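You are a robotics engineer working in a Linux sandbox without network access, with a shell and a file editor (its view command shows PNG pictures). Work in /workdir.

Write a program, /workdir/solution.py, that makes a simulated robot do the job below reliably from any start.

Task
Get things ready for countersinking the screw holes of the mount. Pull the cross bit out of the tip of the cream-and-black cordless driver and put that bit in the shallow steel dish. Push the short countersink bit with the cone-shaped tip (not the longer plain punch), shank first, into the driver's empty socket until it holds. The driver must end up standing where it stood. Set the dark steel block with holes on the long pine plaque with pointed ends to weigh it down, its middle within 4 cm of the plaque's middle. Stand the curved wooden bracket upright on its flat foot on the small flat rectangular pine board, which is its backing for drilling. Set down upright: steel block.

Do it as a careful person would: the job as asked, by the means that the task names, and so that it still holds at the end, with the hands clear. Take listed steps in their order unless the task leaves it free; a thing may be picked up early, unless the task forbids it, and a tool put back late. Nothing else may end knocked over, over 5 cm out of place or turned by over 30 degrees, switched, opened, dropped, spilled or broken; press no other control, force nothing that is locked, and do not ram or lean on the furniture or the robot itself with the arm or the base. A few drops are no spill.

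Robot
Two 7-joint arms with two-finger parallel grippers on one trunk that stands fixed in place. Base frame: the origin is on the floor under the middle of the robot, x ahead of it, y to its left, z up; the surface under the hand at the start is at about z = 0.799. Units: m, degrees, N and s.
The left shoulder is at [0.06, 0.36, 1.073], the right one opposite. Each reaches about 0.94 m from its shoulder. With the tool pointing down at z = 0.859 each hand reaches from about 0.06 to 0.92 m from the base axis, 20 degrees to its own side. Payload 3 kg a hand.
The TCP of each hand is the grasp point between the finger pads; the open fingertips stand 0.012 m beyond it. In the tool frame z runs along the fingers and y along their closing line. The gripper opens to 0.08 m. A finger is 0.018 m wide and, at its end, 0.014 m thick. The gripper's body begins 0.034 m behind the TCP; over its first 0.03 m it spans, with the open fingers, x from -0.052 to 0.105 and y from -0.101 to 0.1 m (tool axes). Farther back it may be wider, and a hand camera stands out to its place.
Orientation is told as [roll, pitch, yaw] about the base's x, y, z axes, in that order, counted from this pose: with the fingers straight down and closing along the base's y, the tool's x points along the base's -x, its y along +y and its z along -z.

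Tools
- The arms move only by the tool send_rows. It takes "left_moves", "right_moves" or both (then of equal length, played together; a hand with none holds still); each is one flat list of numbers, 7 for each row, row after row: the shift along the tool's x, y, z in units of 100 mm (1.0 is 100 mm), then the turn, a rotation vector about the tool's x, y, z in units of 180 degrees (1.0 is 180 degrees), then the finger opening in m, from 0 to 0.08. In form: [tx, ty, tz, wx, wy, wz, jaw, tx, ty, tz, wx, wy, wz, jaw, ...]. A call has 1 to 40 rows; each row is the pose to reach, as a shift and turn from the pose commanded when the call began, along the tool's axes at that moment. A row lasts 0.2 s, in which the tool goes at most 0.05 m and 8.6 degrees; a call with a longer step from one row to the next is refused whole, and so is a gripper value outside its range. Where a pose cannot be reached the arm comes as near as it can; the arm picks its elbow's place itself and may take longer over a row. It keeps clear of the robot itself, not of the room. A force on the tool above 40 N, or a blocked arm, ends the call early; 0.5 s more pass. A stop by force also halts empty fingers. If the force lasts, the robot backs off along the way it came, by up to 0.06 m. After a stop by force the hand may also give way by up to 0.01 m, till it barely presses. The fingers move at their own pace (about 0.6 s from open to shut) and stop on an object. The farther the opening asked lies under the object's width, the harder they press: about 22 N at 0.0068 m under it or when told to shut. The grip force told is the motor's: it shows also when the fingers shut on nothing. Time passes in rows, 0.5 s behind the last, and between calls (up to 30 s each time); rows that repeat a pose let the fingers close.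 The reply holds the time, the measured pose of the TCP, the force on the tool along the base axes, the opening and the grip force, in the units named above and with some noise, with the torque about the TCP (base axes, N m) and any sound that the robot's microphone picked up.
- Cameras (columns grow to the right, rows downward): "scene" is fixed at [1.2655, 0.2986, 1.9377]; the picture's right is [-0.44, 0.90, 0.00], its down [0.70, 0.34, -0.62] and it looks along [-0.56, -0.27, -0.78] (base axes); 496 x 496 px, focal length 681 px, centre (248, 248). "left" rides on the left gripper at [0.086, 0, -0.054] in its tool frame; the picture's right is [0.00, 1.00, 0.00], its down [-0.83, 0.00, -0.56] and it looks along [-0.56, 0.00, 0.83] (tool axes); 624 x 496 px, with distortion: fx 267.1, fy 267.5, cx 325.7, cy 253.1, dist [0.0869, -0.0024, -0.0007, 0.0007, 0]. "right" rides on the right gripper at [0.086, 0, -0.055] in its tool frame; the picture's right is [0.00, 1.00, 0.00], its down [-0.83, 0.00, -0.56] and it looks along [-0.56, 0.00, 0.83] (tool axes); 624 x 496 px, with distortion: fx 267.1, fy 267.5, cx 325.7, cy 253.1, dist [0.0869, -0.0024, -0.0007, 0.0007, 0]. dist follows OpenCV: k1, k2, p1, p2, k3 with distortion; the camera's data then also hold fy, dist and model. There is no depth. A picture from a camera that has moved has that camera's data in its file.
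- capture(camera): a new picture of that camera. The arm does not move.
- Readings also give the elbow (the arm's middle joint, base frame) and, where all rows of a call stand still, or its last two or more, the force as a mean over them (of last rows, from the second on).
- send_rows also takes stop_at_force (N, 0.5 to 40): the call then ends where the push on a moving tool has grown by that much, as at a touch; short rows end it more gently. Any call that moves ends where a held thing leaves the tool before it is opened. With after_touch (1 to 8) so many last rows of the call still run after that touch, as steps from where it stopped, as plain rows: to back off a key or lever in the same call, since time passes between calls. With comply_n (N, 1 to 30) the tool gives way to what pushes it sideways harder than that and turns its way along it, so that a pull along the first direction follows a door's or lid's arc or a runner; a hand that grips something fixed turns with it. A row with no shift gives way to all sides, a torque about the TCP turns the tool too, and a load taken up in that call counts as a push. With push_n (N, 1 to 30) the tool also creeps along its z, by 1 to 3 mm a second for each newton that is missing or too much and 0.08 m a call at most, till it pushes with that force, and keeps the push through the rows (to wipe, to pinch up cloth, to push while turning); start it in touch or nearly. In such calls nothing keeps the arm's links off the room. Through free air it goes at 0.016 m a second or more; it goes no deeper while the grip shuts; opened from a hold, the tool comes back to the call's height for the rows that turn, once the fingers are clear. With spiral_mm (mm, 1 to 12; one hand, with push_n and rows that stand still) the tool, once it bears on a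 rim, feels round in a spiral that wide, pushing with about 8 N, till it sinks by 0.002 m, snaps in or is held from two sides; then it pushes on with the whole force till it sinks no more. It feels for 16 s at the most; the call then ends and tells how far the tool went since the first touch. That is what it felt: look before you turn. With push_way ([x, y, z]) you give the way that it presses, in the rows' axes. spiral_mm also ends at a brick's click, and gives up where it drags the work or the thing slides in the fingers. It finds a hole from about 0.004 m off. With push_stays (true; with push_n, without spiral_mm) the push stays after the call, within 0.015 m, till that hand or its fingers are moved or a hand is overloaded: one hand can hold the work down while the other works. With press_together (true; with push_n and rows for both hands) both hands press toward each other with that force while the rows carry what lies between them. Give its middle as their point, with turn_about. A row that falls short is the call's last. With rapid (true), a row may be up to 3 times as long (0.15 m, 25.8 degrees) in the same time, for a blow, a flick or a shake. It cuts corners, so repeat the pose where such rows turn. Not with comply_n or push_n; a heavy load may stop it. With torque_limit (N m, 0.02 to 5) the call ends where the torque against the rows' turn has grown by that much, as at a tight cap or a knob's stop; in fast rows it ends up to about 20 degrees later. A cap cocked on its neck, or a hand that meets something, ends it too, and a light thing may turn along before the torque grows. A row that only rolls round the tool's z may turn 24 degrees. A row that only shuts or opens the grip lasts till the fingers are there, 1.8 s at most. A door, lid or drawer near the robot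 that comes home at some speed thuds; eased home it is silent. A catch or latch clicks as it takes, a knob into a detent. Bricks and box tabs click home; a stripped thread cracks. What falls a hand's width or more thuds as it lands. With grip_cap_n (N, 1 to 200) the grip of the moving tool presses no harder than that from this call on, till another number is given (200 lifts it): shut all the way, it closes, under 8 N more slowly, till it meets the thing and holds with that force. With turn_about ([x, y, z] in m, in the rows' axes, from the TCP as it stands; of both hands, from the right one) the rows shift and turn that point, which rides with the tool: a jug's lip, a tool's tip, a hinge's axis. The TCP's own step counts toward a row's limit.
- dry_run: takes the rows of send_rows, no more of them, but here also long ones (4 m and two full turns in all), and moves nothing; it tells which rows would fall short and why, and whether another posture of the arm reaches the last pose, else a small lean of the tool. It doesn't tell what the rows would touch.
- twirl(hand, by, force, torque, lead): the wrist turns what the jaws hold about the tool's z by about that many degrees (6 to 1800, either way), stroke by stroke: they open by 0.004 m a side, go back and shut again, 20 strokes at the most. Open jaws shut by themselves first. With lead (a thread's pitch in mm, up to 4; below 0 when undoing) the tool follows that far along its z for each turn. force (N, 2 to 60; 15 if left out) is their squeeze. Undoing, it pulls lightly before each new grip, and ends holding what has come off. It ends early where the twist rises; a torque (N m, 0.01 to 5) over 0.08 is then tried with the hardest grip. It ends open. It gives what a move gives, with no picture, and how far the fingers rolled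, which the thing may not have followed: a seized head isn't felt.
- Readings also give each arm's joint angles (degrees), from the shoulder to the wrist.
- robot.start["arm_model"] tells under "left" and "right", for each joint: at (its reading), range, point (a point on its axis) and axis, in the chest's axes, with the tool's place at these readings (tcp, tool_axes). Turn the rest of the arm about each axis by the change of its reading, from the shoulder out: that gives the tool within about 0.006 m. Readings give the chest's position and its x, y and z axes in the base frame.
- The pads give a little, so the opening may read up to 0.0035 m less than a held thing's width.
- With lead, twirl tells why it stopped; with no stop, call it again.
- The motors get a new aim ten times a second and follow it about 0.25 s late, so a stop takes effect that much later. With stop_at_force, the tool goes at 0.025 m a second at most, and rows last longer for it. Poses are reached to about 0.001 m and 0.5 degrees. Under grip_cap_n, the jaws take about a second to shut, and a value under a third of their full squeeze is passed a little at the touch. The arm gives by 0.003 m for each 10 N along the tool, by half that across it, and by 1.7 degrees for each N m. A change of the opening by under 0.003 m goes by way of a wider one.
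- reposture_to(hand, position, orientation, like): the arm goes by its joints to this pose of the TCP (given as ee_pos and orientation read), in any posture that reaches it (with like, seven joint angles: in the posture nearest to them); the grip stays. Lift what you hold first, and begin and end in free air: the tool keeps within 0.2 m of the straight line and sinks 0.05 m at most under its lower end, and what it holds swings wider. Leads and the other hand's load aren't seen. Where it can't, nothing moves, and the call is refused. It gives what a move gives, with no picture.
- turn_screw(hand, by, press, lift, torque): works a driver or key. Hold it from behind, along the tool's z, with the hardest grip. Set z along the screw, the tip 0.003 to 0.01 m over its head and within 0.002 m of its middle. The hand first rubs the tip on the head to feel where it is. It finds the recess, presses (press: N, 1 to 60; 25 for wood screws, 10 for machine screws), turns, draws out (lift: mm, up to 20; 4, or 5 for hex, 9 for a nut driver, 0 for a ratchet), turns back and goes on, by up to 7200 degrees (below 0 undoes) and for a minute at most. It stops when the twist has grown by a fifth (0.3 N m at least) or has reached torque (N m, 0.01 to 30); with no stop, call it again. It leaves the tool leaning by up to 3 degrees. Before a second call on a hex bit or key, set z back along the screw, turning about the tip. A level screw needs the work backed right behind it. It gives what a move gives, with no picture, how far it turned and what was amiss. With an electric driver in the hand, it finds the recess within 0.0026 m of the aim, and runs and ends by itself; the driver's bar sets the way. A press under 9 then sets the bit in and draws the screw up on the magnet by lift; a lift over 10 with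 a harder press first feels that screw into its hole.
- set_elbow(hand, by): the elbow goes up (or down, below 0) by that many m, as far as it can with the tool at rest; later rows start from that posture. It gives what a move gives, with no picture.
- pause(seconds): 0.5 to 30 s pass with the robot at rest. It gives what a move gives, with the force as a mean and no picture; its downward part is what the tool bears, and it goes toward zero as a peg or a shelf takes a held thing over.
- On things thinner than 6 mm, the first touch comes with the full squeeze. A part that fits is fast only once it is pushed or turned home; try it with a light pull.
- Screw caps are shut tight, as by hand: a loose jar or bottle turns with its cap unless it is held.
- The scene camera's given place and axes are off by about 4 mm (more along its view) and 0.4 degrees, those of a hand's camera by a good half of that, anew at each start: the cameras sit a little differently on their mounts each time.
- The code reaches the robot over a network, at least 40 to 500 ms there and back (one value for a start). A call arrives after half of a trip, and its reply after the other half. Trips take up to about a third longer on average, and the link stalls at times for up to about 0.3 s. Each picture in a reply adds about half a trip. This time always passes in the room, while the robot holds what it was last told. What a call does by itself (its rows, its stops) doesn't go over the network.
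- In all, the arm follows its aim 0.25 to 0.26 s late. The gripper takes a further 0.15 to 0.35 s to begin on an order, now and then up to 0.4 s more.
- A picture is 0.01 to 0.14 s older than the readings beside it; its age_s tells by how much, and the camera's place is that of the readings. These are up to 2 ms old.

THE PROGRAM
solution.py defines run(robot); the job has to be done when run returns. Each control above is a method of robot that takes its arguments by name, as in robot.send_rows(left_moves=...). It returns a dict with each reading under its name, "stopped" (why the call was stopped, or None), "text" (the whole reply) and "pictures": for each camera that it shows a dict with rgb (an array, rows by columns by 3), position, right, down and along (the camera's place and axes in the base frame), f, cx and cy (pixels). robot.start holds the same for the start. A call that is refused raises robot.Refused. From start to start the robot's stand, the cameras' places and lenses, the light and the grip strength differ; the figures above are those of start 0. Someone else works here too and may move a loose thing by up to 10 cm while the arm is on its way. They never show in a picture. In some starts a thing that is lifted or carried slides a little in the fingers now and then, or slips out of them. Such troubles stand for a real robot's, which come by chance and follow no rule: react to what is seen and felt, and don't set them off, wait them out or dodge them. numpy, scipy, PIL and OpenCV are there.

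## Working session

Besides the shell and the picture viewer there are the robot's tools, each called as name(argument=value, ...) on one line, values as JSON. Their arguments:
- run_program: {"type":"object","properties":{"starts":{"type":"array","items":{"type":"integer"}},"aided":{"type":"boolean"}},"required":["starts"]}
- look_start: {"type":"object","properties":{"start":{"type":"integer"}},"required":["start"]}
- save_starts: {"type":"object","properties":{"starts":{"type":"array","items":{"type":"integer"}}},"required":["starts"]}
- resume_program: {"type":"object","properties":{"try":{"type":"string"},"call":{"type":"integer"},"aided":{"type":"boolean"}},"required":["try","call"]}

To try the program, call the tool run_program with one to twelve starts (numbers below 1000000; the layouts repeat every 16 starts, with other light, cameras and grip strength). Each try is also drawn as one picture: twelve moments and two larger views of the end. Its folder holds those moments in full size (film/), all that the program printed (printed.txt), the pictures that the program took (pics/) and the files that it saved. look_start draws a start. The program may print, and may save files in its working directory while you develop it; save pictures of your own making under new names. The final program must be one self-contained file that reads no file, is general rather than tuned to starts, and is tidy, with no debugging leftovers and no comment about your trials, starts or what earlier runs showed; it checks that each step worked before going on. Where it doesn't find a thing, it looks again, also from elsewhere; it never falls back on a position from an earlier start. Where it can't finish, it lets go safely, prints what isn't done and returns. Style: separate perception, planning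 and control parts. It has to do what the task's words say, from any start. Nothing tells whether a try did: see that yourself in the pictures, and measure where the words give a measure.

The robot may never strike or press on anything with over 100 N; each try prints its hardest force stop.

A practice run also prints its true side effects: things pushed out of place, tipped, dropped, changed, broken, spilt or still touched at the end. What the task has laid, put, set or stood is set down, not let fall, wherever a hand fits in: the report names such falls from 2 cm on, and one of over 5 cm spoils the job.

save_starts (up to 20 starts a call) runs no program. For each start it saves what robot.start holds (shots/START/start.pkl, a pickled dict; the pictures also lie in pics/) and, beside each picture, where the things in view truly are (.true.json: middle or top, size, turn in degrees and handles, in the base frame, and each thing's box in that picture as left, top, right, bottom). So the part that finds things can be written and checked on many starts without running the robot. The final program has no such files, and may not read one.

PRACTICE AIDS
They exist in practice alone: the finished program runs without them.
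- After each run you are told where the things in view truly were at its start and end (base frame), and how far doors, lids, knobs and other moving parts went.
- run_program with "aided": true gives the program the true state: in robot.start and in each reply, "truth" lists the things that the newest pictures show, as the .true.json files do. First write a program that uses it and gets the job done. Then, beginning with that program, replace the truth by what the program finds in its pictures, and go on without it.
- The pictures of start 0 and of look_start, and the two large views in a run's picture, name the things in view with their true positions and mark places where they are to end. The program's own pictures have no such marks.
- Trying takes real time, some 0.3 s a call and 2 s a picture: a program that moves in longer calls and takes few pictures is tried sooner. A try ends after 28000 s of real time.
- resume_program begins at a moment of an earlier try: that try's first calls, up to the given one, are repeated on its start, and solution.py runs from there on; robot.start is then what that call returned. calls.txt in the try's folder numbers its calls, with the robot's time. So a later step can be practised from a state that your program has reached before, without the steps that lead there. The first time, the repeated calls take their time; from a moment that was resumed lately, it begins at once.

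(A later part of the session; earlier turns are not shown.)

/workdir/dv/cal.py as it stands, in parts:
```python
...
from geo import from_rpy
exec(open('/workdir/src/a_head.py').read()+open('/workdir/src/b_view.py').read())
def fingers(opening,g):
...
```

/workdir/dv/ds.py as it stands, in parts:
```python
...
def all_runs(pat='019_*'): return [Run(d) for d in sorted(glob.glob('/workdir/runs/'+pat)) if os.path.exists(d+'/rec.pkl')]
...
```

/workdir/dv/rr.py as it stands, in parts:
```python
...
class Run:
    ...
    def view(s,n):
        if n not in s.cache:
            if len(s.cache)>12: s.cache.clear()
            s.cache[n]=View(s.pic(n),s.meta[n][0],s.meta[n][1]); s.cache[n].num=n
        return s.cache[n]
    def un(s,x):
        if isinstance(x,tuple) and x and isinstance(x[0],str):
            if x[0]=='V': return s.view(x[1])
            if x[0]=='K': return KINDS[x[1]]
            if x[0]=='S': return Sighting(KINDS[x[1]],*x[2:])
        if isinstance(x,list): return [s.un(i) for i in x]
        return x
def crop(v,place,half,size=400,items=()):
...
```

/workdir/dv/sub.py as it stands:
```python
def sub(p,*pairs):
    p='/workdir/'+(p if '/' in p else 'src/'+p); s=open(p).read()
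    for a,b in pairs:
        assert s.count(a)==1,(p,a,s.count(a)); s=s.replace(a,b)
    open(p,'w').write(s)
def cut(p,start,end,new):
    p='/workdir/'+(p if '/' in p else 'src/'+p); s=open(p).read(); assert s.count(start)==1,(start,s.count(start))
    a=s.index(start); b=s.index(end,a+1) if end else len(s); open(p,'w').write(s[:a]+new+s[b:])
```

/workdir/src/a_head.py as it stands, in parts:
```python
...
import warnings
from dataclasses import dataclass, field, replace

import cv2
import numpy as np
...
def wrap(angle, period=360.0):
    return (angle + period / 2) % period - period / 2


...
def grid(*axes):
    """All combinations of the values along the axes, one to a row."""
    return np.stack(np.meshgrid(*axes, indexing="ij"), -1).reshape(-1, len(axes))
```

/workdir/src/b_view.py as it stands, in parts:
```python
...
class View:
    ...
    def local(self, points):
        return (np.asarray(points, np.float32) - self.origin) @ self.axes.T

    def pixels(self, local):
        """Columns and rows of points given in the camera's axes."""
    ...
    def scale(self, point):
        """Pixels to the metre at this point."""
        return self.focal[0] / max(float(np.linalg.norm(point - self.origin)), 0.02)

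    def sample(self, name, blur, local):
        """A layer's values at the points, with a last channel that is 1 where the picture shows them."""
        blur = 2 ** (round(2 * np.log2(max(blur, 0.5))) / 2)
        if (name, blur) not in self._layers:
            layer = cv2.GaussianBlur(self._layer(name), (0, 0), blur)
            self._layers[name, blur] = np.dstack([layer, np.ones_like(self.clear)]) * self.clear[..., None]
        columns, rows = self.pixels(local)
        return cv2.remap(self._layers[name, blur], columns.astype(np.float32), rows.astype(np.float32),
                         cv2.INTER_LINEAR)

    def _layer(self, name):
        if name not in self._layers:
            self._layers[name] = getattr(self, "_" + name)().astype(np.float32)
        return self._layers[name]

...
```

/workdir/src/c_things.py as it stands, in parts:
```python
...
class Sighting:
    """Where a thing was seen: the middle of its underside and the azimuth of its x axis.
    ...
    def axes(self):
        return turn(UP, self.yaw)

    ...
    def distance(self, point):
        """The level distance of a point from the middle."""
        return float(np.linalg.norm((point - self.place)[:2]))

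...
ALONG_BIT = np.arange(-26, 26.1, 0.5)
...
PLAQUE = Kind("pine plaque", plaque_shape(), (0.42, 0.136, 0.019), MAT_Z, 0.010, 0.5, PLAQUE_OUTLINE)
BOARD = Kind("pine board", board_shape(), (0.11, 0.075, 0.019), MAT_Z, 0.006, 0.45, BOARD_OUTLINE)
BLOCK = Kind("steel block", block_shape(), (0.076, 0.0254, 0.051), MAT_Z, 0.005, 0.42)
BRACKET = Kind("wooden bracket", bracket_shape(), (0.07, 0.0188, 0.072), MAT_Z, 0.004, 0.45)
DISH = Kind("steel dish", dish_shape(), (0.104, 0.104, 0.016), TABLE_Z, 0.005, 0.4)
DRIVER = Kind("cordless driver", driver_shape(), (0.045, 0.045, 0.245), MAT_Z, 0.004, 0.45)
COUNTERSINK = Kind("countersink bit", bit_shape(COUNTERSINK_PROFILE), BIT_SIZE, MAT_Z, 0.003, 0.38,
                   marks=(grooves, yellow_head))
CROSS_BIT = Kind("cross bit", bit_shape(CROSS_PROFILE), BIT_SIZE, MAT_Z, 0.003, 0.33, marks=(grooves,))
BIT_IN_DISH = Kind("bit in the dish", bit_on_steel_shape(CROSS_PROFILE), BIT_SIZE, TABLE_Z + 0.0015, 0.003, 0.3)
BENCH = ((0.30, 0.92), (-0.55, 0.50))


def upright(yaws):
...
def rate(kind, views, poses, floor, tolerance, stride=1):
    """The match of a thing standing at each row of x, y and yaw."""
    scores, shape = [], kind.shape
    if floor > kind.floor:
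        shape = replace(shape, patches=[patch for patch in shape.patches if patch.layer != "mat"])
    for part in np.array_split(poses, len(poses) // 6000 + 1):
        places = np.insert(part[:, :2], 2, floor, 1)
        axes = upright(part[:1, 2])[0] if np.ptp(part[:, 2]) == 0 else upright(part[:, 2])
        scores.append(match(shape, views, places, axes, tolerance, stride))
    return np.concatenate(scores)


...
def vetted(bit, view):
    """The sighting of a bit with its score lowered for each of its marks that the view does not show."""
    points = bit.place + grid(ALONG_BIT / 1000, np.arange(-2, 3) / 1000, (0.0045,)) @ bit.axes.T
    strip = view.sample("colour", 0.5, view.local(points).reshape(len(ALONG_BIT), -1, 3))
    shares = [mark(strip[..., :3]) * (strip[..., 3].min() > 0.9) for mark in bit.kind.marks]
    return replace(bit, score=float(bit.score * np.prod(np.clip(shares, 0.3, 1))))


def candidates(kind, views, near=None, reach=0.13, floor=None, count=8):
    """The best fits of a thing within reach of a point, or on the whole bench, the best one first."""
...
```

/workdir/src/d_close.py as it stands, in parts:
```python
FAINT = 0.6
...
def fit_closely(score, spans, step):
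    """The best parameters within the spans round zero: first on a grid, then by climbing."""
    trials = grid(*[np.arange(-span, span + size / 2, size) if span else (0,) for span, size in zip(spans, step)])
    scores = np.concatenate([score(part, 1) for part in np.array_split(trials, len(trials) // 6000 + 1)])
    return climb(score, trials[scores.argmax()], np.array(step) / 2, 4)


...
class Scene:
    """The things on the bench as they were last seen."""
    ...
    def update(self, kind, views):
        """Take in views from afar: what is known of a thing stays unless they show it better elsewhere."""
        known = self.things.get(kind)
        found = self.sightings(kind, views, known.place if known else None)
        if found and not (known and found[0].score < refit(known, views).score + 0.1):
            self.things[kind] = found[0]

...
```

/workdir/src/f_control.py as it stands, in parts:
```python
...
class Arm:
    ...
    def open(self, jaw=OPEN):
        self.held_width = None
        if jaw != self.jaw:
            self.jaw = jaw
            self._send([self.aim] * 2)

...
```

```bash
cd /workdir && cat src/g_job.py; cat dv/tail.py
```

```text
# ======================================================================================================================
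# The job
# ======================================================================================================================

ROUNDS = 6
BIT_WIDTH = 0.0064
LOW_HOLD, HIGH_HOLD = 0.103, 0.148
PULL_HEIGHT = SOCKET_HEIGHT + 0.014
GRIP_POINTS = {BLOCK: np.array([0, 0, 0.043]), BRACKET: np.array([0.005, 0, 0.058])}
PARKING, OVERVIEW = np.array([0.40, 0.46, 1.18]), np.array([0.47, 0.15, 1.18])
STATIONS = grid((0.45, 0.66), (0.14, 0.36, -0.08), (1.12,))


@dataclass
class Load:
    """A thing in a hand: its kind, spheres round it in the tool's axes, and a pose at which it can be put down."""
    kind: Kind
    spheres: np.ndarray
    home: tuple


class Job:
    """Each step returns True once it has seen that its goal holds; till then, each call does a round of work."""

    def __init__(self, robot):
        link = Link(robot)
        self.left, self.right = Arm(link, "left"), Arm(link, "right")
        self.first_views = [arm.view(robot.start["pictures"][arm.side]) for arm in (self.left, self.right)]
        self.scene, self.loads = Scene(), {}
        self.cross_bit_out = self.countersink_entered = False

    def run(self):
        steps = {"put the cross bit in the dish": self.stow_cross_bit,
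                 "push the countersink bit into the socket": self.fit_countersink,
                 "set the steel block on the plaque": lambda: self.set_on(BLOCK, PLAQUE, 0.025),
                 "stand the bracket on the board": lambda: self.set_on(BRACKET, BOARD, 0.017)}
        undone = [name for name, step in steps.items() if not self.accomplish(name, step)]
        print(f"Not done: {'; '.join(undone)}." if undone else "The job is done.")

    def accomplish(self, name, step):
        done, troubled = False, True
        for _ in range(ROUNDS):
            try:
                if troubled:
                    self.survey()
                done, troubled = step(), False
            except Failure as trouble:
                print(f"Trouble while trying to {name}: {trouble}.")
                troubled = True
            if done or troubled:
                self.clear_hands()
            if done:
                break
        return done

    # ---- Getting about -----------------------------------------------------------------------------------------------

    def obstacles(self, *exempt):
        held = [load.kind for load in self.loads.values()]
        return [thing for kind, thing in self.scene.things.items() if kind not in (*exempt, *held)]

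    def roomiest(self, arm, poses, opening, *exempt):
        """The first of the poses with ample room, or else the one with the most."""
        rooms = [room(arm.model, pose, opening, self.obstacles(*exempt)) for pose in poses]
        if not rooms or max(rooms) < -0.005:
            raise Failure(f"the {arm.side} hand has no room to work there")
        return poses[int(np.argmax(rooms))]

    def travel(self, arm, position, axes):
        """Go up, across and down to a pose, no higher than the things on the way ask for."""
        if is_level(axes) != is_level(arm.axes) or arm.model.solve(position, axes, arm.joints) is None:
            arm.rise(TRAVEL_Z)
            arm.swing(arm.model.within_reach(np.r_[position[:2], max(position[2], TRAVEL_Z)], axes), axes)
        else:
            spheres, pace = hand_spheres(arm.opening), 0.035
            if arm in self.loads:
                spheres, pace = np.r_[spheres, self.loads[arm].spheres], 0.025
            height = cruise_height(arm.aim, (position, axes), spheres, self.obstacles())
            arm.rise(height)
            arm.move(arm.model.within_reach(np.r_[position[:2], height], axes), axes, pace)
        if np.linalg.norm(arm.aim[0] - position) > 0.001:
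            arm.move(position, axes)

    def park(self, arm):
        """Let go, draw the hand out from among the things and leave the bench to the other arm."""
        position = PARKING * (1, arm.model.sign, 1)
        if np.linalg.norm(arm.position - position) < 0.02:
            return
        arm.open(arm.jaw or min(arm.opening + 0.016, OPEN))
        if is_level(arm.axes) and arm.position[2] < TRAVEL_Z - 0.02:
            arm.open()
            arm.shift(-0.08 * arm.axes[:, 2])
        arm.rise(TRAVEL_Z)
        arm.open()
        arm.swing(position, downward(0))

    def clear_hands(self):
        """Put down whatever is still carried, let go of the driver and park both arms."""
        for arm in sorted((self.left, self.right), key=lambda arm: -arm.position[2]):
            for action in (self.put_back, self.park):
                try:
                    action(arm)
                except Failure as trouble:
                    print(f"Trouble while clearing the hands: {trouble}.")

    def put_back(self, arm):
        if arm in self.loads and arm.held_width:
            arm.shift(0.03 * UP, 0.005)
            self.put_down(arm, *self.loads[arm].home)
        self.loads.pop(arm, None)

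    def put_down(self, arm, position, axes):
        """Carry the load to where the tool would be at this pose, lower it till it is borne, and let go."""
        self.travel(arm, position + 0.02 * UP, axes)
        if not arm.touch(-0.035 * UP, 2.5):
            raise Failure(f"nothing bore the {self.loads[arm].kind.name} where it was to go")
        arm.open(arm.opening + 0.016)
        del self.loads[arm]
        arm.shift(0.05 * UP, 0.012)

    # ---- Looking -----------------------------------------------------------------------------------------------------

    def survey(self):
        """Look over the bench with both hands and bring the places of the larger things up to date."""
        views, self.first_views = self.first_views, []
        for arm in (self.left, self.right):
            self.travel(arm, OVERVIEW * (1, arm.model.sign, 1), downward(0))
            views.append(arm.look())
            self.park(arm)
        for kind in (PLAQUE, BOARD, DRIVER, DISH, BLOCK, BRACKET):
            self.scene.update(kind, views)

    def inspect(self, arm, guess):
        """Two close views from above of where a thing should be."""
        kind, views = guess.kind, []
        height = guess.top + max(0.09, 0.55 * max(kind.size))
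        for offset in ((-0.035, 0.04), (0.025, -0.04)):
            spot = np.r_[guess.place[:2] + np.multiply(offset, (1, arm.model.sign)), height]
            spots = [arm.model.within_reach(spot + lift * UP, downward(0)) for lift in (0, 0.05, 0.12, 0.25)]
            poses = [(spot, downward(yaw)) for spot in spots for yaw in (0, 45, -45)]
            self.travel(arm, *self.roomiest(arm, poses, arm.opening))
            views.append(arm.look())
        return views

    def guesses(self, kind, arm):
        """Where a thing may be: where it was last seen, then wherever it seems to show from stations over the bench."""
        tried = [self.scene.things[kind]] if kind in self.scene.things else []
        yield from tried
        for station in sorted(STATIONS * (1, arm.model.sign, 1), key=tried[0].distance if tried else lambda _: 0):
            self.travel(arm, station, downward(0))
            for guess in self.scene.sightings(kind, [arm.look()])[:3]:
                is_new = all(earlier.distance(guess.place) > 0.05 for earlier in tried)
                if is_new and arm.model.sign * guess.place[1] > -0.28:
                    tried.append(guess)
                    yield guess

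    def locate(self, kind, arm):
        """Find a thing and make sure of it from close by."""
        for guess in self.guesses(kind, arm):
            for _ in range(2):
                found = self.scene.recognise(kind, self.inspect(arm, guess), guess.place)
                if found is None:
                    break
                if found.distance(guess.place) < 0.05:
                    return found
                guess = found
        raise Failure(f"the {kind.name} is nowhere to be seen")

    def confirm(self, thing, views):
        """The thing as the last views before a grasp show it; it must still be about where it was."""
        found = self.scene.recognise(thing.kind, views, thing.place, 0.06)
        if found is None or not found.agrees_with(thing):
            raise Failure(f"the {thing.kind.name} is no longer where it was")
        return replace(found, yaw=thing.yaw + wrap(found.yaw - thing.yaw, 180))

    # ---- Taking hold -------------------------------------------------------------------------------------------------

    def reach_over(self, arm, thing, grip, yaws, jaw):
        """Bring the open fingers over a point of a thing, with one of the yaws against its own, and look again."""
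        def pose(yaw):
            return thing.place + thing.axes @ grip, downward(thing.yaw + yaw)

        position, axes = self.roomiest(arm, [pose(yaw) for yaw in yaws], jaw, thing.kind)
        yaw = azimuth_of(-axes[:, 0]) - thing.yaw
        arm.open(jaw)
        self.travel(arm, np.r_[position[:2], thing.top + 0.045] - 0.015 * axes[:, 0], axes)
        thing = self.confirm(thing, [arm.look()])
        position, axes = pose(yaw)
        arm.move(np.r_[position[:2], thing.top + 0.025], axes)
        return thing, position, axes

    def take(self, arm, thing, width, tolerance):
        if not arm.grasp(width, tolerance):
            raise Failure(f"the fingers did not close on the {thing.kind.name}")
        self.loads[arm] = Load(thing.kind, thing_spheres(thing, *arm.pose), arm.pose)
        arm.shift(0.02 * UP, 0.008)

    def pick_bit(self, arm, bit, yaws):
        """Take a lying bit off the bench; returns the bit's middle in the tool's axes."""
        bit, position, axes = self.reach_over(arm, bit, np.array([0.006, 0, FINGERTIP]), yaws, 0.024)
        arm.approach(position + 0.007 * UP, axes)
        if not arm.touch(-0.016 * UP, 2):
            raise Failure(f"the fingers found no bench under the {bit.kind.name}")
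        middle = (bit.place - arm.position) @ arm.axes * (1, 0, 0) + (0, 0, FINGERTIP - BIT_WIDTH / 2)
        self.take(arm, bit, BIT_WIDTH, 0.0015)
        return middle

    def hold_driver(self, arm, height, azimuths):
        """Steady the driver from the side, without shifting it; returns the azimuth of the fingers."""
        driver = self.scene.things[DRIVER]
        poses = [(driver.place + height * UP, level(azimuth)) for azimuth in azimuths]
        axes = self.roomiest(arm, poses, OPEN, DRIVER)[1]
        arm.open()
        self.travel(arm, np.r_[(driver.place - 0.14 * axes[:, 2])[:2], TRAVEL_Z - 0.05], axes)
        views = [arm.look()]
        driver = self.scene.recognise(DRIVER, views, driver.place) or self.locate(DRIVER, arm)
        buttons = button_azimuth(views, driver) if height > LOW_HOLD else None
        azimuths = [azimuth for azimuth in azimuths if spares_buttons(azimuth, buttons)]
        poses = [(driver.place + height * UP, level(azimuth)) for azimuth in azimuths]
        axes = self.roomiest(arm, poses, OPEN, DRIVER)[1]
        self.travel(arm, driver.place + (height + 0.03) * UP - 0.11 * axes[:, 2], axes)
        views = [arm.look()]
        driver = self.confirm(driver, views)
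        arm.move(driver.place + height * UP - 0.05 * axes[:, 2], axes)
        driver = self.confirm(driver, views + [arm.look()])
        arm.approach(driver.place + height * UP, axes)
        if not arm.grasp(0.039, 0.005):
            raise Failure("the fingers did not close on the driver")
        return azimuth_of(axes[:, 2])

    # ---- The cross bit -----------------------------------------------------------------------------------------------

    def stow_cross_bit(self):
        dish = self.locate(DISH, self.right)
        if not self.cross_bit_out:
            middle = self.pull_cross_bit(dish)
        elif bit_in_dish([self.right.look()], dish) or bit_in_dish(self.inspect(self.right, dish), dish):
            self.scene.things.pop(CROSS_BIT, None)
            return True
        else:
            middle = self.pick_bit(self.right, self.locate(CROSS_BIT, self.right), (180, 0))
        self.travel(self.right, *self.over_dish(dish, middle, 0.12))
        dish = self.scene.recognise(DISH, [self.right.look()], dish.place) or self.locate(DISH, self.right)
        self.put_down(self.right, *self.over_dish(dish, middle))
        self.scene.things[CROSS_BIT] = Sighting(CROSS_BIT, np.r_[dish.place[:2], CROSS_BIT.floor], 0)
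        return False

    def over_dish(self, dish, middle, height=0.0):
        """A pose that puts the middle of the held bit over that of the dish."""
        floor = dish.place + (0.003 + FINGERTIP) * UP
        frames = [downward(yaw) for yaw in (0, 20, -20, 40, -40, 65, -65, 90)]
        poses = [(floor - axes @ middle * (1, 1, 0), axes) for axes in frames]
        position, axes = self.roomiest(self.right, poses, 0.025, DISH, CROSS_BIT)
        return position + height * UP, axes

    def pull_cross_bit(self, dish):
        """One hand steadies the driver, the other draws the bit out; returns the bit's middle in the tool's axes."""
        holder, puller = self.left, self.right
        self.park(puller)
        if DRIVER not in self.scene.things:
            self.locate(DRIVER, puller)
        self.hold_driver(holder, LOW_HOLD, (-70, -80, -60, -90, -100))
        driver = self.scene.things[DRIVER]
        poses = [(driver.place + PULL_HEIGHT * UP, level(azimuth)) for azimuth in (60, 75, 90, 45)]
        position, axes = self.roomiest(puller, poses, 0.03, DRIVER)
        puller.open(0.03)
        self.travel(puller, position - 0.07 * axes[:, 2], axes)
        rim, fit = socket_rim([puller.look()], driver.place + SOCKET_HEIGHT * UP)
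        grip = np.r_[rim[:2], position[2]] if fit > 0.3 else position
        middle = np.array([SOCKET_HEIGHT + 0.007 - PULL_HEIGHT, 0, 0.0065])
        puller.approach(grip - middle[2] * axes[:, 2], axes)
        self.scene.things[CROSS_BIT] = Sighting(CROSS_BIT, driver.place, 0)
        if not puller.grasp(BIT_WIDTH, 0.002):
            self.cross_bit_out = puller.opening < 0.002
            raise Failure("the fingers did not close on the cross bit")
        puller.shift(0.035 * UP, 0.004)
        self.cross_bit_out = True
        spheres = np.array([(*(middle + (x, 0, 0)), 0.004) for x in (-0.025, 0, 0.025)])
        self.loads[puller] = Load(CROSS_BIT, spheres, self.over_dish(dish, middle))
        puller.shift(-0.06 * axes[:, 2])
        self.park(holder)
        return middle

    # ---- The countersink bit -----------------------------------------------------------------------------------------

    def fit_countersink(self):
        if not self.cross_bit_out:
            raise Failure("the socket is not empty")
        inserter, holder = self.left, self.right
        if self.countersink_entered:
            rim, azimuths = self.hold_socket()
            self.countersink_entered = socket_is_filled(holder.look(), rim)
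            if not self.countersink_entered:
                raise Failure("the countersink bit is not in the socket")
            self.regrip(rim, level(azimuths[0]))
        else:
            self.park(holder)
            bit = self.locate(COUNTERSINK, inserter)
            rim, azimuths = self.hold_socket()
            middle = self.pick_bit(inserter, bit, (180,))
            self.insert(rim, middle + (SHANK_PROFILE[0, 0], 0, 0), azimuths)
        self.seat(rim)
        inserter.open(0.03)
        inserter.shift(-0.06 * inserter.axes[:, 2], 0.015)
        self.countersink_entered = socket_is_filled(holder.look(), rim)
        if not self.countersink_entered:
            raise Failure("the countersink bit did not stay in the socket")
        return True

    def hold_socket(self):
        """Steady the driver with a camera on its socket; returns the rim and the azimuths left to the other hand."""
        azimuth = self.hold_driver(self.right, HIGH_HOLD, (70, 80, 60, 90, 50, 100, 40, 30))
        rim, fit = socket_rim([self.right.look()], self.scene.things[DRIVER].place + SOCKET_HEIGHT * UP)
        if fit < 0.3:
            raise Failure("the socket does not show")
        return rim, [other for other in (-90, -70, -110, -80, -100, -60) if abs(wrap(other - azimuth)) > 120
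                     and self.left.model.posture(rim + 0.02 * UP, level(other)) is not None]

    def measure_shank(self, rim, end, axes):
        """Show the held bit to the other hand's camera from three places; returns its end and its lean in the hand."""
        inserter, holder, views, poses = self.left, self.right, [], []
        for side in (-0.018, 0.018, 0):
            inserter.move(rim + 0.013 * UP + side * holder.axes[:, 1] - axes @ end, axes, 0.012, stop_at_force=4)
            views.append(holder.look())
            poses.append(inserter.pose)
        end, lean, fit = shank_in_hand(views, poses, end)
        if fit < 0.25:
            raise Failure("the countersink bit does not show in the hand")
        return end, lean

    def insert(self, rim, end, azimuths):
        """Get the shank into the socket's mouth: the hand feels for it, at one turn of the hexagon after another."""
        inserter = self.left
        if not azimuths:
            raise Failure("the socket is out of the left hand's reach")
        axes = level(azimuths[0])
        self.travel(inserter, rim + 0.06 * UP - axes @ end - 0.05 * axes[:, 2], axes)
        inserter.move(rim + 0.04 * UP - axes @ end, axes)
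        end, lean = self.measure_shank(rim, end, axes)
        self.countersink_entered = True

        def pose(azimuth, height):
            frame = level(azimuth) @ turn((0, 1, 0), -lean * (abs(lean) > 6))
            return rim + height * UP - frame @ end, frame

        def height():
            return (inserter.position + inserter.axes @ end - rim)[2]

        for azimuth in azimuths:
            inserter.move(*pose(azimuth, 0.004), pace=0.004)
            inserter.touch(-0.011 * UP, 2)
            inserter.push_down(10, 5, spiral_mm=3)
            if height() < -0.007:
                return
            inserter.touch(0.008 * UP, 20)
        self.countersink_entered = False
        raise Failure("the countersink bit did not go into the socket")

    def regrip(self, rim, axes):
        """Take the bit that stands in the socket anew, high enough to push it home."""
        inserter, position = self.left, rim + 0.018 * UP - 0.0088 * axes[:, 2]
        inserter.open(0.03)
        if np.linalg.norm(inserter.position - position) > 0.03:
            self.travel(inserter, position - 0.07 * axes[:, 2], axes)
        inserter.approach(position, axes)
        if not inserter.grasp(BIT_WIDTH, 0.002):
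            raise Failure("the fingers did not close on the countersink bit")

    def seat(self, rim):
        """Push the bit home and try with a light pull that it holds."""
        inserter = self.left
        self.loads.pop(inserter, None)
        self.scene.things.pop(COUNTERSINK, None)
        for force in (12, 16, 20):
            inserter.push_down(force, 10)
            if inserter.is_anchored(3):
                return
            self.regrip(rim, inserter.aim[1])
        raise Failure("the countersink bit does not hold in the socket")

    # ---- The block and the bracket -----------------------------------------------------------------------------------

    def set_on(self, kind, support_kind, tolerance):
        """Stand a thing on the middle of its support; it is turned along the support if it would overhang."""
        arm = self.left
        support, thing = self.locate(support_kind, arm), self.locate(kind, arm)
        if thing.place[2] > support.top - 0.005 and support.distance(thing.place) < tolerance:
            return True
        yaws = sorted((0, 180), key=lambda yaw: abs(wrap(thing.yaw + yaw)))
        thing, position, axes = self.reach_over(arm, thing, GRIP_POINTS[kind], yaws, kind.size[1] + 0.026)
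        arm.approach(position, axes)
        self.take(arm, thing, kind.size[1], 0.004)
        foot = (thing.place - position) @ axes
        yaw = azimuth_of(-axes[:, 0])
        along = yaw + wrap(support.yaw - yaw, 180)
        yaws = [yaw] * (kind.size[0] < 0.7 * support_kind.size[1]) + [along, along - 180 * np.sign(along - yaw)]
        poses = [(np.r_[support.place[:2], support.top] - downward(yaw) @ foot, downward(yaw)) for yaw in yaws]
        position, frame = self.roomiest(arm, poses, arm.opening + 0.016, support_kind)
        self.travel(arm, position + 0.025 * UP - 0.025 * frame[:, 0], frame)
        if not has_stayed(support, arm.look()):
            raise Failure(f"the {support_kind.name} is no longer where it was")
        self.put_down(arm, position, frame)
        turned = azimuth_of(frame[:, 0]) - azimuth_of(axes[:, 0])
        self.scene.things[kind] = Sighting(kind, position + frame @ foot, thing.yaw + turned, sure=True)
        return False


def run(robot):
    Job(robot).run()


# ---------------------------------------------------------------- development tail
import time as _time, traceback as _tb, contextlib as _cl, pickle as _pk, functools as _ft
np.set_printoptions(precision=4, suppress=True, linewidth=250)
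_NAMES = {PLAQUE: 'pine plaque', BOARD: 'pine blank', BLOCK: 'steel setup block', BRACKET: 'wooden bracket', DISH: 'steel dish', DRIVER: 'cordless driver', COUNTERSINK: 'countersink bit', CROSS_BIT: 'cross bit', BIT_IN_DISH: 'cross bit'}
_S = dict(n=0, truth={}, views=[], rec=[], t=0)
def _fmt(x):
    if isinstance(x, list) and x and isinstance(x[0], Sighting): x = [x[0]] + [y for y in x if y.distance(x[0].place) > 0.015 or abs(wrap(y.yaw - x[0].yaw, y.kind.shape.period or 360)) > 45][:2]
    if isinstance(x, Sighting):
        t = _S['truth'].get(_NAMES[x.kind]); e = ''
        if t: e = f" err {np.round((x.place[:2]-t['centre'][:2])*1000,1)}"
        return f"<{x.kind.name} {x.place} {x.yaw:.0f} s={x.score:.2f}{e}>"
    if isinstance(x, Kind): return x.name
    if isinstance(x, View): return f"V{getattr(x,'num','?')}"
    if isinstance(x, Arm): return x.side
    if isinstance(x, (Job, Scene)): return ''
    if isinstance(x, (list, tuple)): return '[' + ', '.join(_fmt(i) for i in x[:4]) + ']'
    if isinstance(x, np.ndarray) and x.ndim == 2: return 'R'
    if isinstance(x, float): return f'{x:.4g}'
    if callable(x): return ''
    return str(x)
def _trace(owner, name, before=False, rec=False, quiet=False):
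    f = getattr(owner, name) if owner else globals()[name]
    def g(*a, **k):
        if before: print(f"[{_S['n']} {_S['t']}] > {name}", *[_fmt(x) for x in a])
        t = _time.time(); r = f(*a, **k)
        if not before and not (quiet and (name == 'confirm' or len(a) > 3 and a[3] is not None and len(a[2]) < 3)): print(f"[{_S['n']} {_S['t']}]   {name}", *[_fmt(x) for x in a], '->', _fmt(r), f'({_time.time()-t:.1f}s)')
        if rec: _S['rec'].append((name, [_pack(x) for x in a], _pack(r), dict(_S['truth'])))
        return r
    setattr(owner, name, g) if owner else globals().__setitem__(name, g)
def _pack(x):
    if isinstance(x, Sighting): return ('S', x.kind.name, x.place, x.yaw, x.score)
    if isinstance(x, Kind): return ('K', x.name)
    if isinstance(x, View): return ('V', x.num)
    if isinstance(x, (Job, Scene, Arm)): return None
    if isinstance(x, (list, tuple)): return [_pack(i) for i in x]
    return x
_view = Arm.view
def _v(self, pic):
    v = _view(self, pic); v.num = f"{_S['n']:03d}_{self.side}"; _S['views'].append((v.num, v.origin, self.opening, self.pose)); return v
Arm.view = _v
_call = Link.call
def _c(self, name, **k):
    try: r = _call(self, name, **k)
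    except Failure as e:
        print('      REFUSED', name, e, {a: b for a, b in k.items() if not a.endswith('moves')}); raise
    _S['n'] += 1; _S['t'] = r.get('time_s', _S['t'])
    for t in r.get('truth', []):
        if 'centre' in t: _S['truth'][t['name']] = t
    h = k.get('hand') or ('left' if 'left_moves' in k else 'right' if 'right_moves' in k else None)
    extra = [l for l in r['text'].split('\n') if l and not l.startswith(('left_', 'right_', 'time_s', 'chest', 'left joints', 'right joints', 'stopped'))] if name != 'capture' else []
    if h:
        o = {a: b for a, b in k.items() if a in ('stop_at_force', 'push_n', 'spiral_mm')}
        print(f"      {_S['n']} {name[:4]} {h[0]} {r[h+'_ee_pos']} {r[h+'_orientation']} F{r[h+'_force']} o={r[h+'_opening']} q{np.round(r[h+'_joint angles']).astype(int).tolist()}", o or '', (r['stopped'] or '')[:130], extra or '')
    elif name == 'pause': print(f"      {_S['n']} pause L{r['left_ee_pos']} {r['left_mean force']} R{r['right_ee_pos']} {r['right_mean force']}", extra or '')
    return r
Link.call = _c
for _n in ('socket_rim', 'socket_is_filled', 'shank_in_hand', 'button_azimuth', 'bit_in_dish', 'has_stayed'): _trace(None, _n, rec=True)
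_trace(Arm, 'is_anchored'); _trace(Scene, 'sightings', rec=True, quiet=True); _trace(Scene, 'recognise'); _trace(Job, 'confirm', rec=True, quiet=True)
for _n in ('survey', 'locate', 'pick_bit', 'hold_driver', 'pull_cross_bit', 'put_down', 'insert', 'seat', 'regrip', 'set_on', 'clear_hands', 'reach_over'): _trace(Job, _n, before=True)
_run = run
def run(robot):
    for t in robot.start.get('truth', []):
        if 'centre' in t: _S['truth'][t['name']] = t
    with open('log.txt', 'w') as f, _cl.redirect_stdout(f):
        try: _run(robot)
        except Exception: _tb.print_exc(file=f)
    _pk.dump(dict(views=_S['views'], rec=_S['rec']), open('rec.pkl', 'wb'))
    out = [l.rstrip().split(': ', 1)[-1][:70] for l in open('log.txt') if l.startswith(('Trouble', 'Not done', 'The job', 'Traceback')) or 'Error' in l]
    print('; '.join(f'{out.count(l)}x {l}' for l in dict.fromkeys(out)))
```

```bash
cd /workdir && cat dv/ds.py dv/sub.py dv/lg.sh dv/evbits.py; ls runs | tail -30; df -h /workdir | tail -1; free -m
```

```text
# dataset of views with truth
exec(open('/workdir/dv/rr.py').read())
import os
def all_runs(pat='019_*'): return [Run(d) for d in sorted(glob.glob('/workdir/runs/'+pat)) if os.path.exists(d+'/rec.pkl')]
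def view_truth(r):
    out={}
    for name,a,res,t in r.rec:
        def walk(x):
            if isinstance(x,tuple) and x and isinstance(x[0],str) and x[0]=='V': out.setdefault(x[1],t)
            elif isinstance(x,list):
                for i in x: walk(i)
        walk(a)
    return out
def sees(v,p,margin=25):
    l=v.local(p); u,w=v.pixels(l)
    return l[2]>0.03 and margin<u<624-margin and margin<w<496-margin and v.clear[int(w),int(u)]>0
def sub(p,*pairs):
    p='/workdir/'+(p if '/' in p else 'src/'+p); s=open(p).read()
    for a,b in pairs:
        assert s.count(a)==1,(p,a,s.count(a)); s=s.replace(a,b)
    open(p,'w').write(s)
def cut(p,start,end,new):
    p='/workdir/'+(p if '/' in p else 'src/'+p); s=open(p).read(); assert s.count(start)==1,(start,s.count(start))
    a=s.index(start); b=s.index(end,a+1) if end else len(s); open(p,'w').write(s[:a]+new+s[b:])
#!/bin/bash
# usage: lg.sh rundir pattern : summary lines only
grep -v '^      ' $1/log.txt | sed -e 's/\(s=[0-9.]* err \[[^]]*\]\)[^>]*>/\1>/g' -e 's/  */ /g' | cut -c1-${2:-200}
exec(open('/workdir/dv/ds.py').read())
import multiprocessing as mp, collections
cv2.setNumThreads(1)
exec(sys.argv[2] if len(sys.argv)>2 else '')
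def label(s,t):
    def d(n): return s.distance(np.array(t[n]['centre'])) if n in t and t[n].get('tilt',0)>60 and t[n]['centre'][2]<0.83 else 9
    if d('countersink bit')<0.005 and s.place[2]<0.81: return 'cs' if abs(wrap(s.yaw-106))<25 else 'csflip'
    if d('cross bit')<0.005 and s.place[2]<0.81: return 'cross'
    if d('countersink bit')<0.02 or d('cross bit')<0.02: return 'nearbit'
    if d('centre punch')<0.04: return 'punch'
    return 'other'
def job(d):
    r=Run(d); out=[]; seen=collections.Counter()
    for name,a,res,t in r.rec:
        if name=='sightings' and a[1][1] in('countersink bit','cross bit','steel dish') and len(a)>3 and a[3] is not None: vs,near=a[2],a[3]
        else: continue
        key=(tuple(np.round(near[:2]/0.03)),name,a[1][1]); seen[key]+=1
        if seen[key]>(5 if a[1][1]=='steel dish' else 20): continue
        views=r.un(vs)
        if a[1][1]=='steel dish':
            if len(views)>2 or len(views)==2 and views[0].num[4:]!=views[1].num[4:]: continue
            dish=r.un(res)[0]; f=[b for b in candidates(BIT_IN_DISH,views,dish.place,0.036) if dish.distance(b.place)<0.036]
            full=dish.distance(np.array(t['cross bit']['centre']))<0.04 and t['cross bit']['centre'][2]<0.81
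            out.append(('dish full' if full else 'dish empty',f[0].score if f else 0,0,d[-8:],vs[0][1])); continue
        best={}
        for s,v in [(s,v) for v in views for s in candidates(COUNTERSINK,[v],near,0.1,count=8)]:
            if s.score>0.2:
                w=vetted(s,v); x=(label(w,t),w.score,s.score,d[-8:],vs[0][1])
                if x[0] not in best or x[1]>best[x[0]][1]: best[x[0]]=x
        out+=best.values()
    return out
with mp.Pool(2) as p: R=sum(p.map(job,[r.d for r in all_runs(sys.argv[1])]),[])
G=collections.defaultdict(list)
for x in R: G[x[0]].append(x)
for k,g in sorted(G.items()):
    g.sort(key=lambda x:x[1]); print(k,len(g),np.round(np.percentile([x[1] for x in g],[0,10,50,90,100]),2),'raw',np.round(np.percentile([x[2] for x in g],[0,50,100]),2),g[0][3:],g[-1][3:])
print([(round(x[1],2),)+x[3:] for x in G['cs'][:5]])
012_start6
012_start7
012_start8
012_start9
013_start12
014_start12
015_start2
016_start2
017_start0
018_start0
019_start1
019_start12
019_start2
019_start3
019_start4
019_start7
020_start16
020_start18
020_start19
020_start28
020_start37
020_start42
021_start101
021_start202
021_start303
021_start404
021_start505
021_start606
021_start707
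021_start808
/dev/vda        252G  2.5G   79G   3% /
               total        used        free      shared  buff/cache   available
Mem:            3987         262        3829          13          38        3725
Swap:              0           0           0
```

```bash
cd /workdir && cat dv/rr.py && cat > /tmp/e1.py <<'EOF'
exec(open('/workdir/dv/sub.py').read())
sub('a_head.py',("from dataclasses import dataclass, field, replace\n","from dataclasses import dataclass, field, replace\nfrom functools import lru_cache\n"))
cut('b_view.py','''        blur = 2 ** (round(2 * np.log2(max(blur, 0.5))) / 2)''','''    def _layer(self, name):''','''        layer = self._blurred(name, 2 ** (round(2 * np.log2(max(blur, 0.5))) / 2))
        columns, rows = self.pixels(local)
        return cv2.remap(layer, columns.astype(np.float32), rows.astype(np.float32), cv2.INTER_LINEAR)

    @lru_cache(maxsize=24)
    def _blurred(self, name, blur):
        layer = cv2.GaussianBlur(self._layer(name), (0, 0), blur)
        return np.dstack([layer, np.ones_like(self.clear)]) * self.clear[..., None]

''')
sub('c_things.py',("len(poses) // 6000 + 1","len(poses) // BATCH + 1"),("BENCH = ((0.30, 0.92), (-0.55, 0.50))\n","BENCH = ((0.30, 0.92), (-0.55, 0.50))\nBATCH = 1500\n"))
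sub('d_close.py',("len(trials) // 6000 + 1","len(trials) // BATCH + 1"))
EOF
cat > /tmp/mem.py <<'EOF'
exec(open('/workdir/dv/ds.py').read())
import resource,time
r=Run('021_start101')
print(resource.getrusage(0).ru_maxrss/1e3)
names=sorted(r.views)[:4] if hasattr(r,'views') else None
print(names)
views=[r.view(n) for n in names]
sc=Scene(); t=time.process_time()
for kind in (PLAQUE, BOARD, DRIVER, DISH, BLOCK, BRACKET):
    sc.update(kind,views); s=sc.things[kind]; print(kind.name,s.place.round(4),round(s.score,2),resource.getrusage(0).ru_maxrss/1e3,round(time.process_time()-t,1))
EOF
./build.sh; python3 /tmp/mem.py; python3 /tmp/e1.py; ./build.sh; python3 /tmp/mem.py
```

```text
import sys,pickle,glob,time; sys.path.insert(0,'/workdir/dv')
from old import load
from geo import sheet,rect
from draw import draw
exec(''.join(open(f).read() for f in sorted(glob.glob('/workdir/src/[a-e]_*.py'))))
np.set_printoptions(precision=4,suppress=True,linewidth=200)
KINDS={k.name:k for k in(PLAQUE,BOARD,BLOCK,BRACKET,DISH,DRIVER,COUNTERSINK,CROSS_BIT,BIT_IN_DISH)}
NAMES={PLAQUE:'pine plaque',BOARD:'pine blank',BLOCK:'steel setup block',BRACKET:'wooden bracket',DISH:'steel dish',DRIVER:'cordless driver',COUNTERSINK:'countersink bit',CROSS_BIT:'cross bit'}
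class Run:
    def __init__(s,d):
        s.d=d if d.startswith(('runs','/')) else '/workdir/runs/'+d; r=pickle.load(open(s.d+'/rec.pkl','rb')); s.meta={v[0]:v[1:] for v in r['views']}; s.rec=r['rec']; s.cache={}
        fs=sorted((f for f in glob.glob(s.d+'/pics/*.png') if 'scene' not in f),key=lambda f:(int(f.split('/')[-1].split('_')[0]),f)); s.files=dict(zip([v[0] for v in r['views']],fs))
    def pic(s,n): return load(s.files[n])
    def view(s,n):
        if n not in s.cache:
            if len(s.cache)>12: s.cache.clear()
            s.cache[n]=View(s.pic(n),s.meta[n][0],s.meta[n][1]); s.cache[n].num=n
        return s.cache[n]
    def un(s,x):
        if isinstance(x,tuple) and x and isinstance(x[0],str):
            if x[0]=='V': return s.view(x[1])
            if x[0]=='K': return KINDS[x[1]]
            if x[0]=='S': return Sighting(KINDS[x[1]],*x[2:])
        if isinstance(x,list): return [s.un(i) for i in x]
        return x
def crop(v,place,half,size=400,items=()):
    u,w=v.pixels(v.local(place)); h=int(half*v.scale(place)); z=size/(2*h); u,w=int(u),int(w)
    M=np.float32([[z,0,-(u-h)*z+z/2-.5],[0,z,-(w-h)*z+z/2-.5]]); im=cv2.warpAffine(v.rgb,M,(size,size),flags=cv2.INTER_CUBIC)
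    class W:
        axes=v.axes; local=v.local
        def pixels(l): a,b=v.pixels(l); return a-(u-h),b-(w-h)
    for sh,p,A,c in items: draw(im,W,sh,p,A,c,z)
    return im
1370 solution.py
84.044
None
1373 solution.py
84.184
NoneTraceback (most recent call last):
  File "/tmp/mem.py", line 7, in <module>
    views=[r.view(n) for n in names]
                              ^^^^^
TypeError: 'NoneType' object is not iterable
Traceback (most recent call last):
  File "/tmp/mem.py", line 7, in <module>
    views=[r.view(n) for n in names]
                              ^^^^^
TypeError: 'NoneType' object is not iterable
```

```bash
cd /workdir && sed -i "s/names=sorted(r.views)\[:4\] if hasattr(r,'views') else None/names=list(r.meta)[:4]/" /tmp/mem.py && python3 /tmp/mem.py && sed -i 's/maxsize=24/maxsize=None/' src/b_view.py && python3 /tmp/mem.py | tail -1;  sed -i 's/maxsize=None/maxsize=24/' src/b_view.py
```

```text
84.124
['000_left', '000_right', '004_left', '009_right']
pine plaque [0.5381 0.0506 0.802 ] 0.82 240.06 3.1
pine board [0.3994 0.1505 0.802 ] 0.84 245.344 5.7
cordless driver [ 0.648  -0.1702  0.802 ] 0.59 252.268 6.7
steel dish [ 0.6184 -0.3328  0.799 ] 0.73 269.044 7.0
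steel block [0.6013 0.2175 0.802 ] 0.6 269.044 7.8
wooden bracket [0.6818 0.217  0.802 ] 0.58 314.78 22.9
wooden bracket [0.6818 0.217  0.802 ] 0.58 721.196 19.1
```

```bash
cd /workdir && cat > dv/evmiss.py <<'EOF'
exec(open('/workdir/dv/ds.py').read())
import multiprocessing as mp, collections
cv2.setNumThreads(1)
exec(open(sys.argv[1]).read() if len(sys.argv)>1 else '')
def job(d):
    r=Run(d); out=[]; rng=np.random.default_rng(1); n=0
    for name,a,res,t in r.rec:
        if not(name=='sightings' and a[1][1]=='countersink bit' and len(a)>3 and a[3] is not None): continue
        near=a[3]
        lay=[np.array(p) for p in((0.722,0.058),(0.672,0.058),(0.672,0.108))]
        views=r.un(a[2])
        # true place from the driver's side of the layout
        dr=[r.un(x[2]) for x in r.rec if x[0]=='sightings' and x[1][1][1]=='cordless driver' and x[2]][0][0].place[:2]
        true=dr+np.array((0.022,0.228))
        if np.linalg.norm(near[:2]-true)>0.03: continue
        n+=1
        if n>3: break
        for v in views:
            for k in range(3):
                nn=near+np.r_[rng.uniform(-.01,.01,2),0]; t0=time.process_time()
                f=[vetted(s,v) for s in candidates(COUNTERSINK,[v],nn,0.13) if s.score>FAINT*COUNTERSINK.least]
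                good=[s.score for s in f if s.distance(np.r_[true,0])<0.008 and abs(wrap(s.yaw-106))<20]
                bad=[s.score for s in f if not(s.distance(np.r_[true,0])<0.008 and abs(wrap(s.yaw-106))<20)]
                out.append((max(good+[0]),max(bad+[0]),time.process_time()-t0,d[-8:],v.num))
    return out
with mp.Pool(2) as p: R=sum(p.map(job,[r.d for r in all_runs('021_*')+all_runs('020_*')]),[])
g=np.array([x[:3] for x in R]); print(len(R),'good pct',np.round(np.percentile(g[:,0],[0,2,5,10,25,50]),2),'miss',(g[:,0]<0.38).mean().round(3),'bad max',np.round(np.percentile(g[:,1],[50,90,100]),2),'t',g[:,2].mean().round(1))
B=collections.defaultdict(list)
for x in R: B[x[3:]].append(round(x[0],2))
print({k:v for k,v in B.items() if min(v)<0.45})
EOF
time python3 dv/evmiss.py
```

```text
129 good pct [0.   0.   0.05 0.07 0.4  0.47] miss 0.217 bad max [0.08 0.13 0.25] t 0.2
{('start101', '097_left'): [0.52, 0.04, 0.06], ('start202', '094_left'): [0.37, 0.46, 0.44], ('start202', '097_left'): [0.64, 0.64, 0.07], ('start202', '172_left'): [0.41, 0.41, 0.41], ('start303', '097_left'): [0.67, 0.67, 0.04], ('start606', '097_left'): [0.08, 0.09, 0.07], ('start707', '094_left'): [0.4, 0.39, 0.39], ('start707', '097_left'): [0.68, 0.4, 0.08], ('start808', '094_left'): [0.46, 0.44, 0.45], ('start808', '097_left'): [0.06, 0.56, 0.56], ('_start16', '096_left'): [0, 0.69, 0], ('_start18', '097_left'): [0.12, 0.67, 0.67], ('_start19', '094_left'): [0.23, 0.2, 0.25], ('_start19', '097_left'): [0.05, 0.69, 0.05], ('_start19', '166_left'): [0.36, 0.34, 0.4], ('_start19', '169_left'): [0.7, 0.05, 0.71], ('_start28', '094_left'): [0.41, 0.42, 0.38], ('_start28', '097_left'): [0.55, 0.08, 0.43], ('_start37', '097_left'): [0.66, 0.66, 0.06], ('_start37', '119_left'): [0.45, 0.27,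 0.27], ('_start42', '097_left'): [0, 0, 0]}
real	0m13.306s
user	0m24.070s
sys	0m0.339s
```

```bash
cd /workdir && cat > /tmp/x1.py <<'EOF'
def refine(kind, views, pose, floor):
    yaw_step = np.degrees(kind.step / kind.size[0]) if kind.shape.period else 0
    def score(shifts, fineness):
        return rate(kind, views, pose + shifts, floor, 0.3 * kind.step * fineness)
    shift, fit = fit_closely(score, (kind.step, kind.step, 3 * yaw_step), (kind.step / 3, kind.step / 3, yaw_step or 1))
    best = pose + shift
    return Sighting(kind, np.array([*best[:2], floor]), float(wrap(best[2])), fit)
EOF
time python3 dv/evmiss.py /tmp/x1.py
cat > /tmp/x2.py <<'EOF'
COUNTERSINK.step=0.002
EOF
time python3 dv/evmiss.py /tmp/x2.py; cat /tmp/x1.py /tmp/x2.py > /tmp/x3.py; time python3 dv/evmiss.py /tmp/x3.py
```

```text
129 good pct [0.   0.   0.05 0.08 0.41 0.48] miss 0.194 bad max [0.08 0.13 0.24] t 0.2
{('start101', '097_left'): [0.66, 0.04, 0.04], ('start202', '094_left'): [0.43, 0.44, 0.47], ('start202', '097_left'): [0.65, 0.65, 0.08], ('start202', '172_left'): [0.41, 0.43, 0.41], ('start303', '097_left'): [0.67, 0.67, 0.05], ('start606', '097_left'): [0.08, 0.44, 0.08], ('start707', '094_left'): [0.39, 0.33, 0.36], ('start707', '097_left'): [0.68, 0.68, 0.08], ('start808', '094_left'): [0.4, 0.38, 0.43], ('start808', '097_left'): [0.06, 0.65, 0.65], ('_start16', '096_left'): [0, 0.68, 0], ('_start18', '097_left'): [0.1, 0.67, 0.67], ('_start19', '094_left'): [0.22, 0.22, 0.21], ('_start19', '097_left'): [0.06, 0.69, 0.06], ('_start19', '166_left'): [0.38, 0.4, 0.4], ('_start19', '169_left'): [0.71, 0.05, 0.71], ('_start28', '094_left'): [0.51, 0.41, 0.5], ('_start28', '097_left'): [0.66, 0.09, 0.66], ('_start37', '097_left'): [0.66, 0.66, 0.08], ('_start42', '097_left'):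 [0, 0, 0]}
129 good pct [0.24 0.27 0.38 0.42 0.47 0.55] miss 0.039 bad max [0.08 0.14 0.24] t 0.3
{('start202', '094_left'): [0.44, 0.3, 0.46], ('start202', '172_left'): [0.4, 0.41, 0.41], ('start707', '094_left'): [0.38, 0.39, 0.37], ('start707', '097_left'): [0.68, 0.42, 0.66], ('_start19', '094_left'): [0.24, 0.24, 0.24], ('_start19', '166_left'): [0.47, 0.39, 0.38], ('_start28', '094_left'): [0.42, 0.42, 0.4]}
129 good pct [0.21 0.27 0.37 0.41 0.47 0.54] miss 0.062 bad max [0.08 0.14 0.24] t 0.3
{('start202', '094_left'): [0.3, 0.3, 0.44], ('start202', '172_left'): [0.41, 0.41, 0.45], ('start707', '094_left'): [0.31, 0.37, 0.39], ('start808', '094_left'): [0.41, 0.43, 0.45], ('_start19', '094_left'): [0.21, 0.22, 0.24], ('_start19', '166_left'): [0.39, 0.36, 0.39]}
real	0m15.501s
user	0m27.418s
sys	0m0.371s

real	0m19.980s
user	0m35.633s
sys	0m0.244s

real	0m21.854s
user	0m38.918s
sys	0m0.280s
```

```bash
cd /workdir && sed -i 's/BIT_SIZE, MAT_Z, 0.003/BIT_SIZE, MAT_Z, 0.002/; s/TABLE_Z + 0.0015, 0.003/TABLE_Z + 0.0015, 0.002/' src/c_things.py && cat > /tmp/v.py <<'EOF'
exec(open('/workdir/dv/ds.py').read())
ims=[]
for d,n in (('020_start19','094_left'),('021_start707','094_left'),('021_start202','094_left'),('020_start19','097_left'),('021_start707','097_left'),('021_start202','097_left')):
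    r=Run(d); v=r.view(n)
    dr=[r.un(x[2]) for x in r.rec if x[0]=='sightings' and x[1][1][1]=='cordless driver' and x[2]][0][0].place[:2]
    true=np.r_[dr+np.array((0.022,0.228)),0.802]
    f=sorted(candidates(COUNTERSINK,[v],true,0.03),key=lambda s:-vetted(s,v).score)[0]
    points = f.place + grid(ALONG_BIT / 1000, np.arange(-2, 3) / 1000, (0.0045,)) @ f.axes.T
    strip = v.sample("colour", 0.5, v.local(points).reshape(len(ALONG_BIT), -1, 3))
    print(d,n,f.place,round(f.yaw),round(f.score,2),[round(float(m(strip[...,:3])),2) for m in f.kind.marks],v.origin,round(v.scale(f.place)))
    ims.append(crop(v,f.place,0.04,400))
cv2.imwrite('/workdir/view/a.png',np.vstack([np.hstack(ims[:3]),np.hstack(ims[3:])])[...,::-1])
EOF
python3 /tmp/v.py
```

```text
020_start19 094_left [0.7229 0.056  0.802 ] 107 0.64 [2.35, 0.4] [0.6029 0.0945 0.9518] 1365
021_start707 094_left [0.7195 0.0568 0.802 ] 102 0.5 [1.72, 1.22] [0.5985 0.0973 0.955 ] 1341
021_start202 094_left [0.6731 0.1068 0.802 ] 108 0.61 [1.44, 0.69] [0.5473 0.1501 0.9555] 1315
020_start19 097_left [0.7213 0.0578 0.802 ] 105 0.69 [1.75, 2.72] [0.6632 0.0142 0.9505] 1616
021_start707 097_left [0.7194 0.0578 0.802 ] 99 0.49 [0.87, 2.44] [0.6577 0.0151 0.9571] 1551
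021_start202 097_left [0.6714 0.1084 0.802 ] 105 0.64 [1.34, 2.72] [0.6061 0.0699 0.9553] 1562
```

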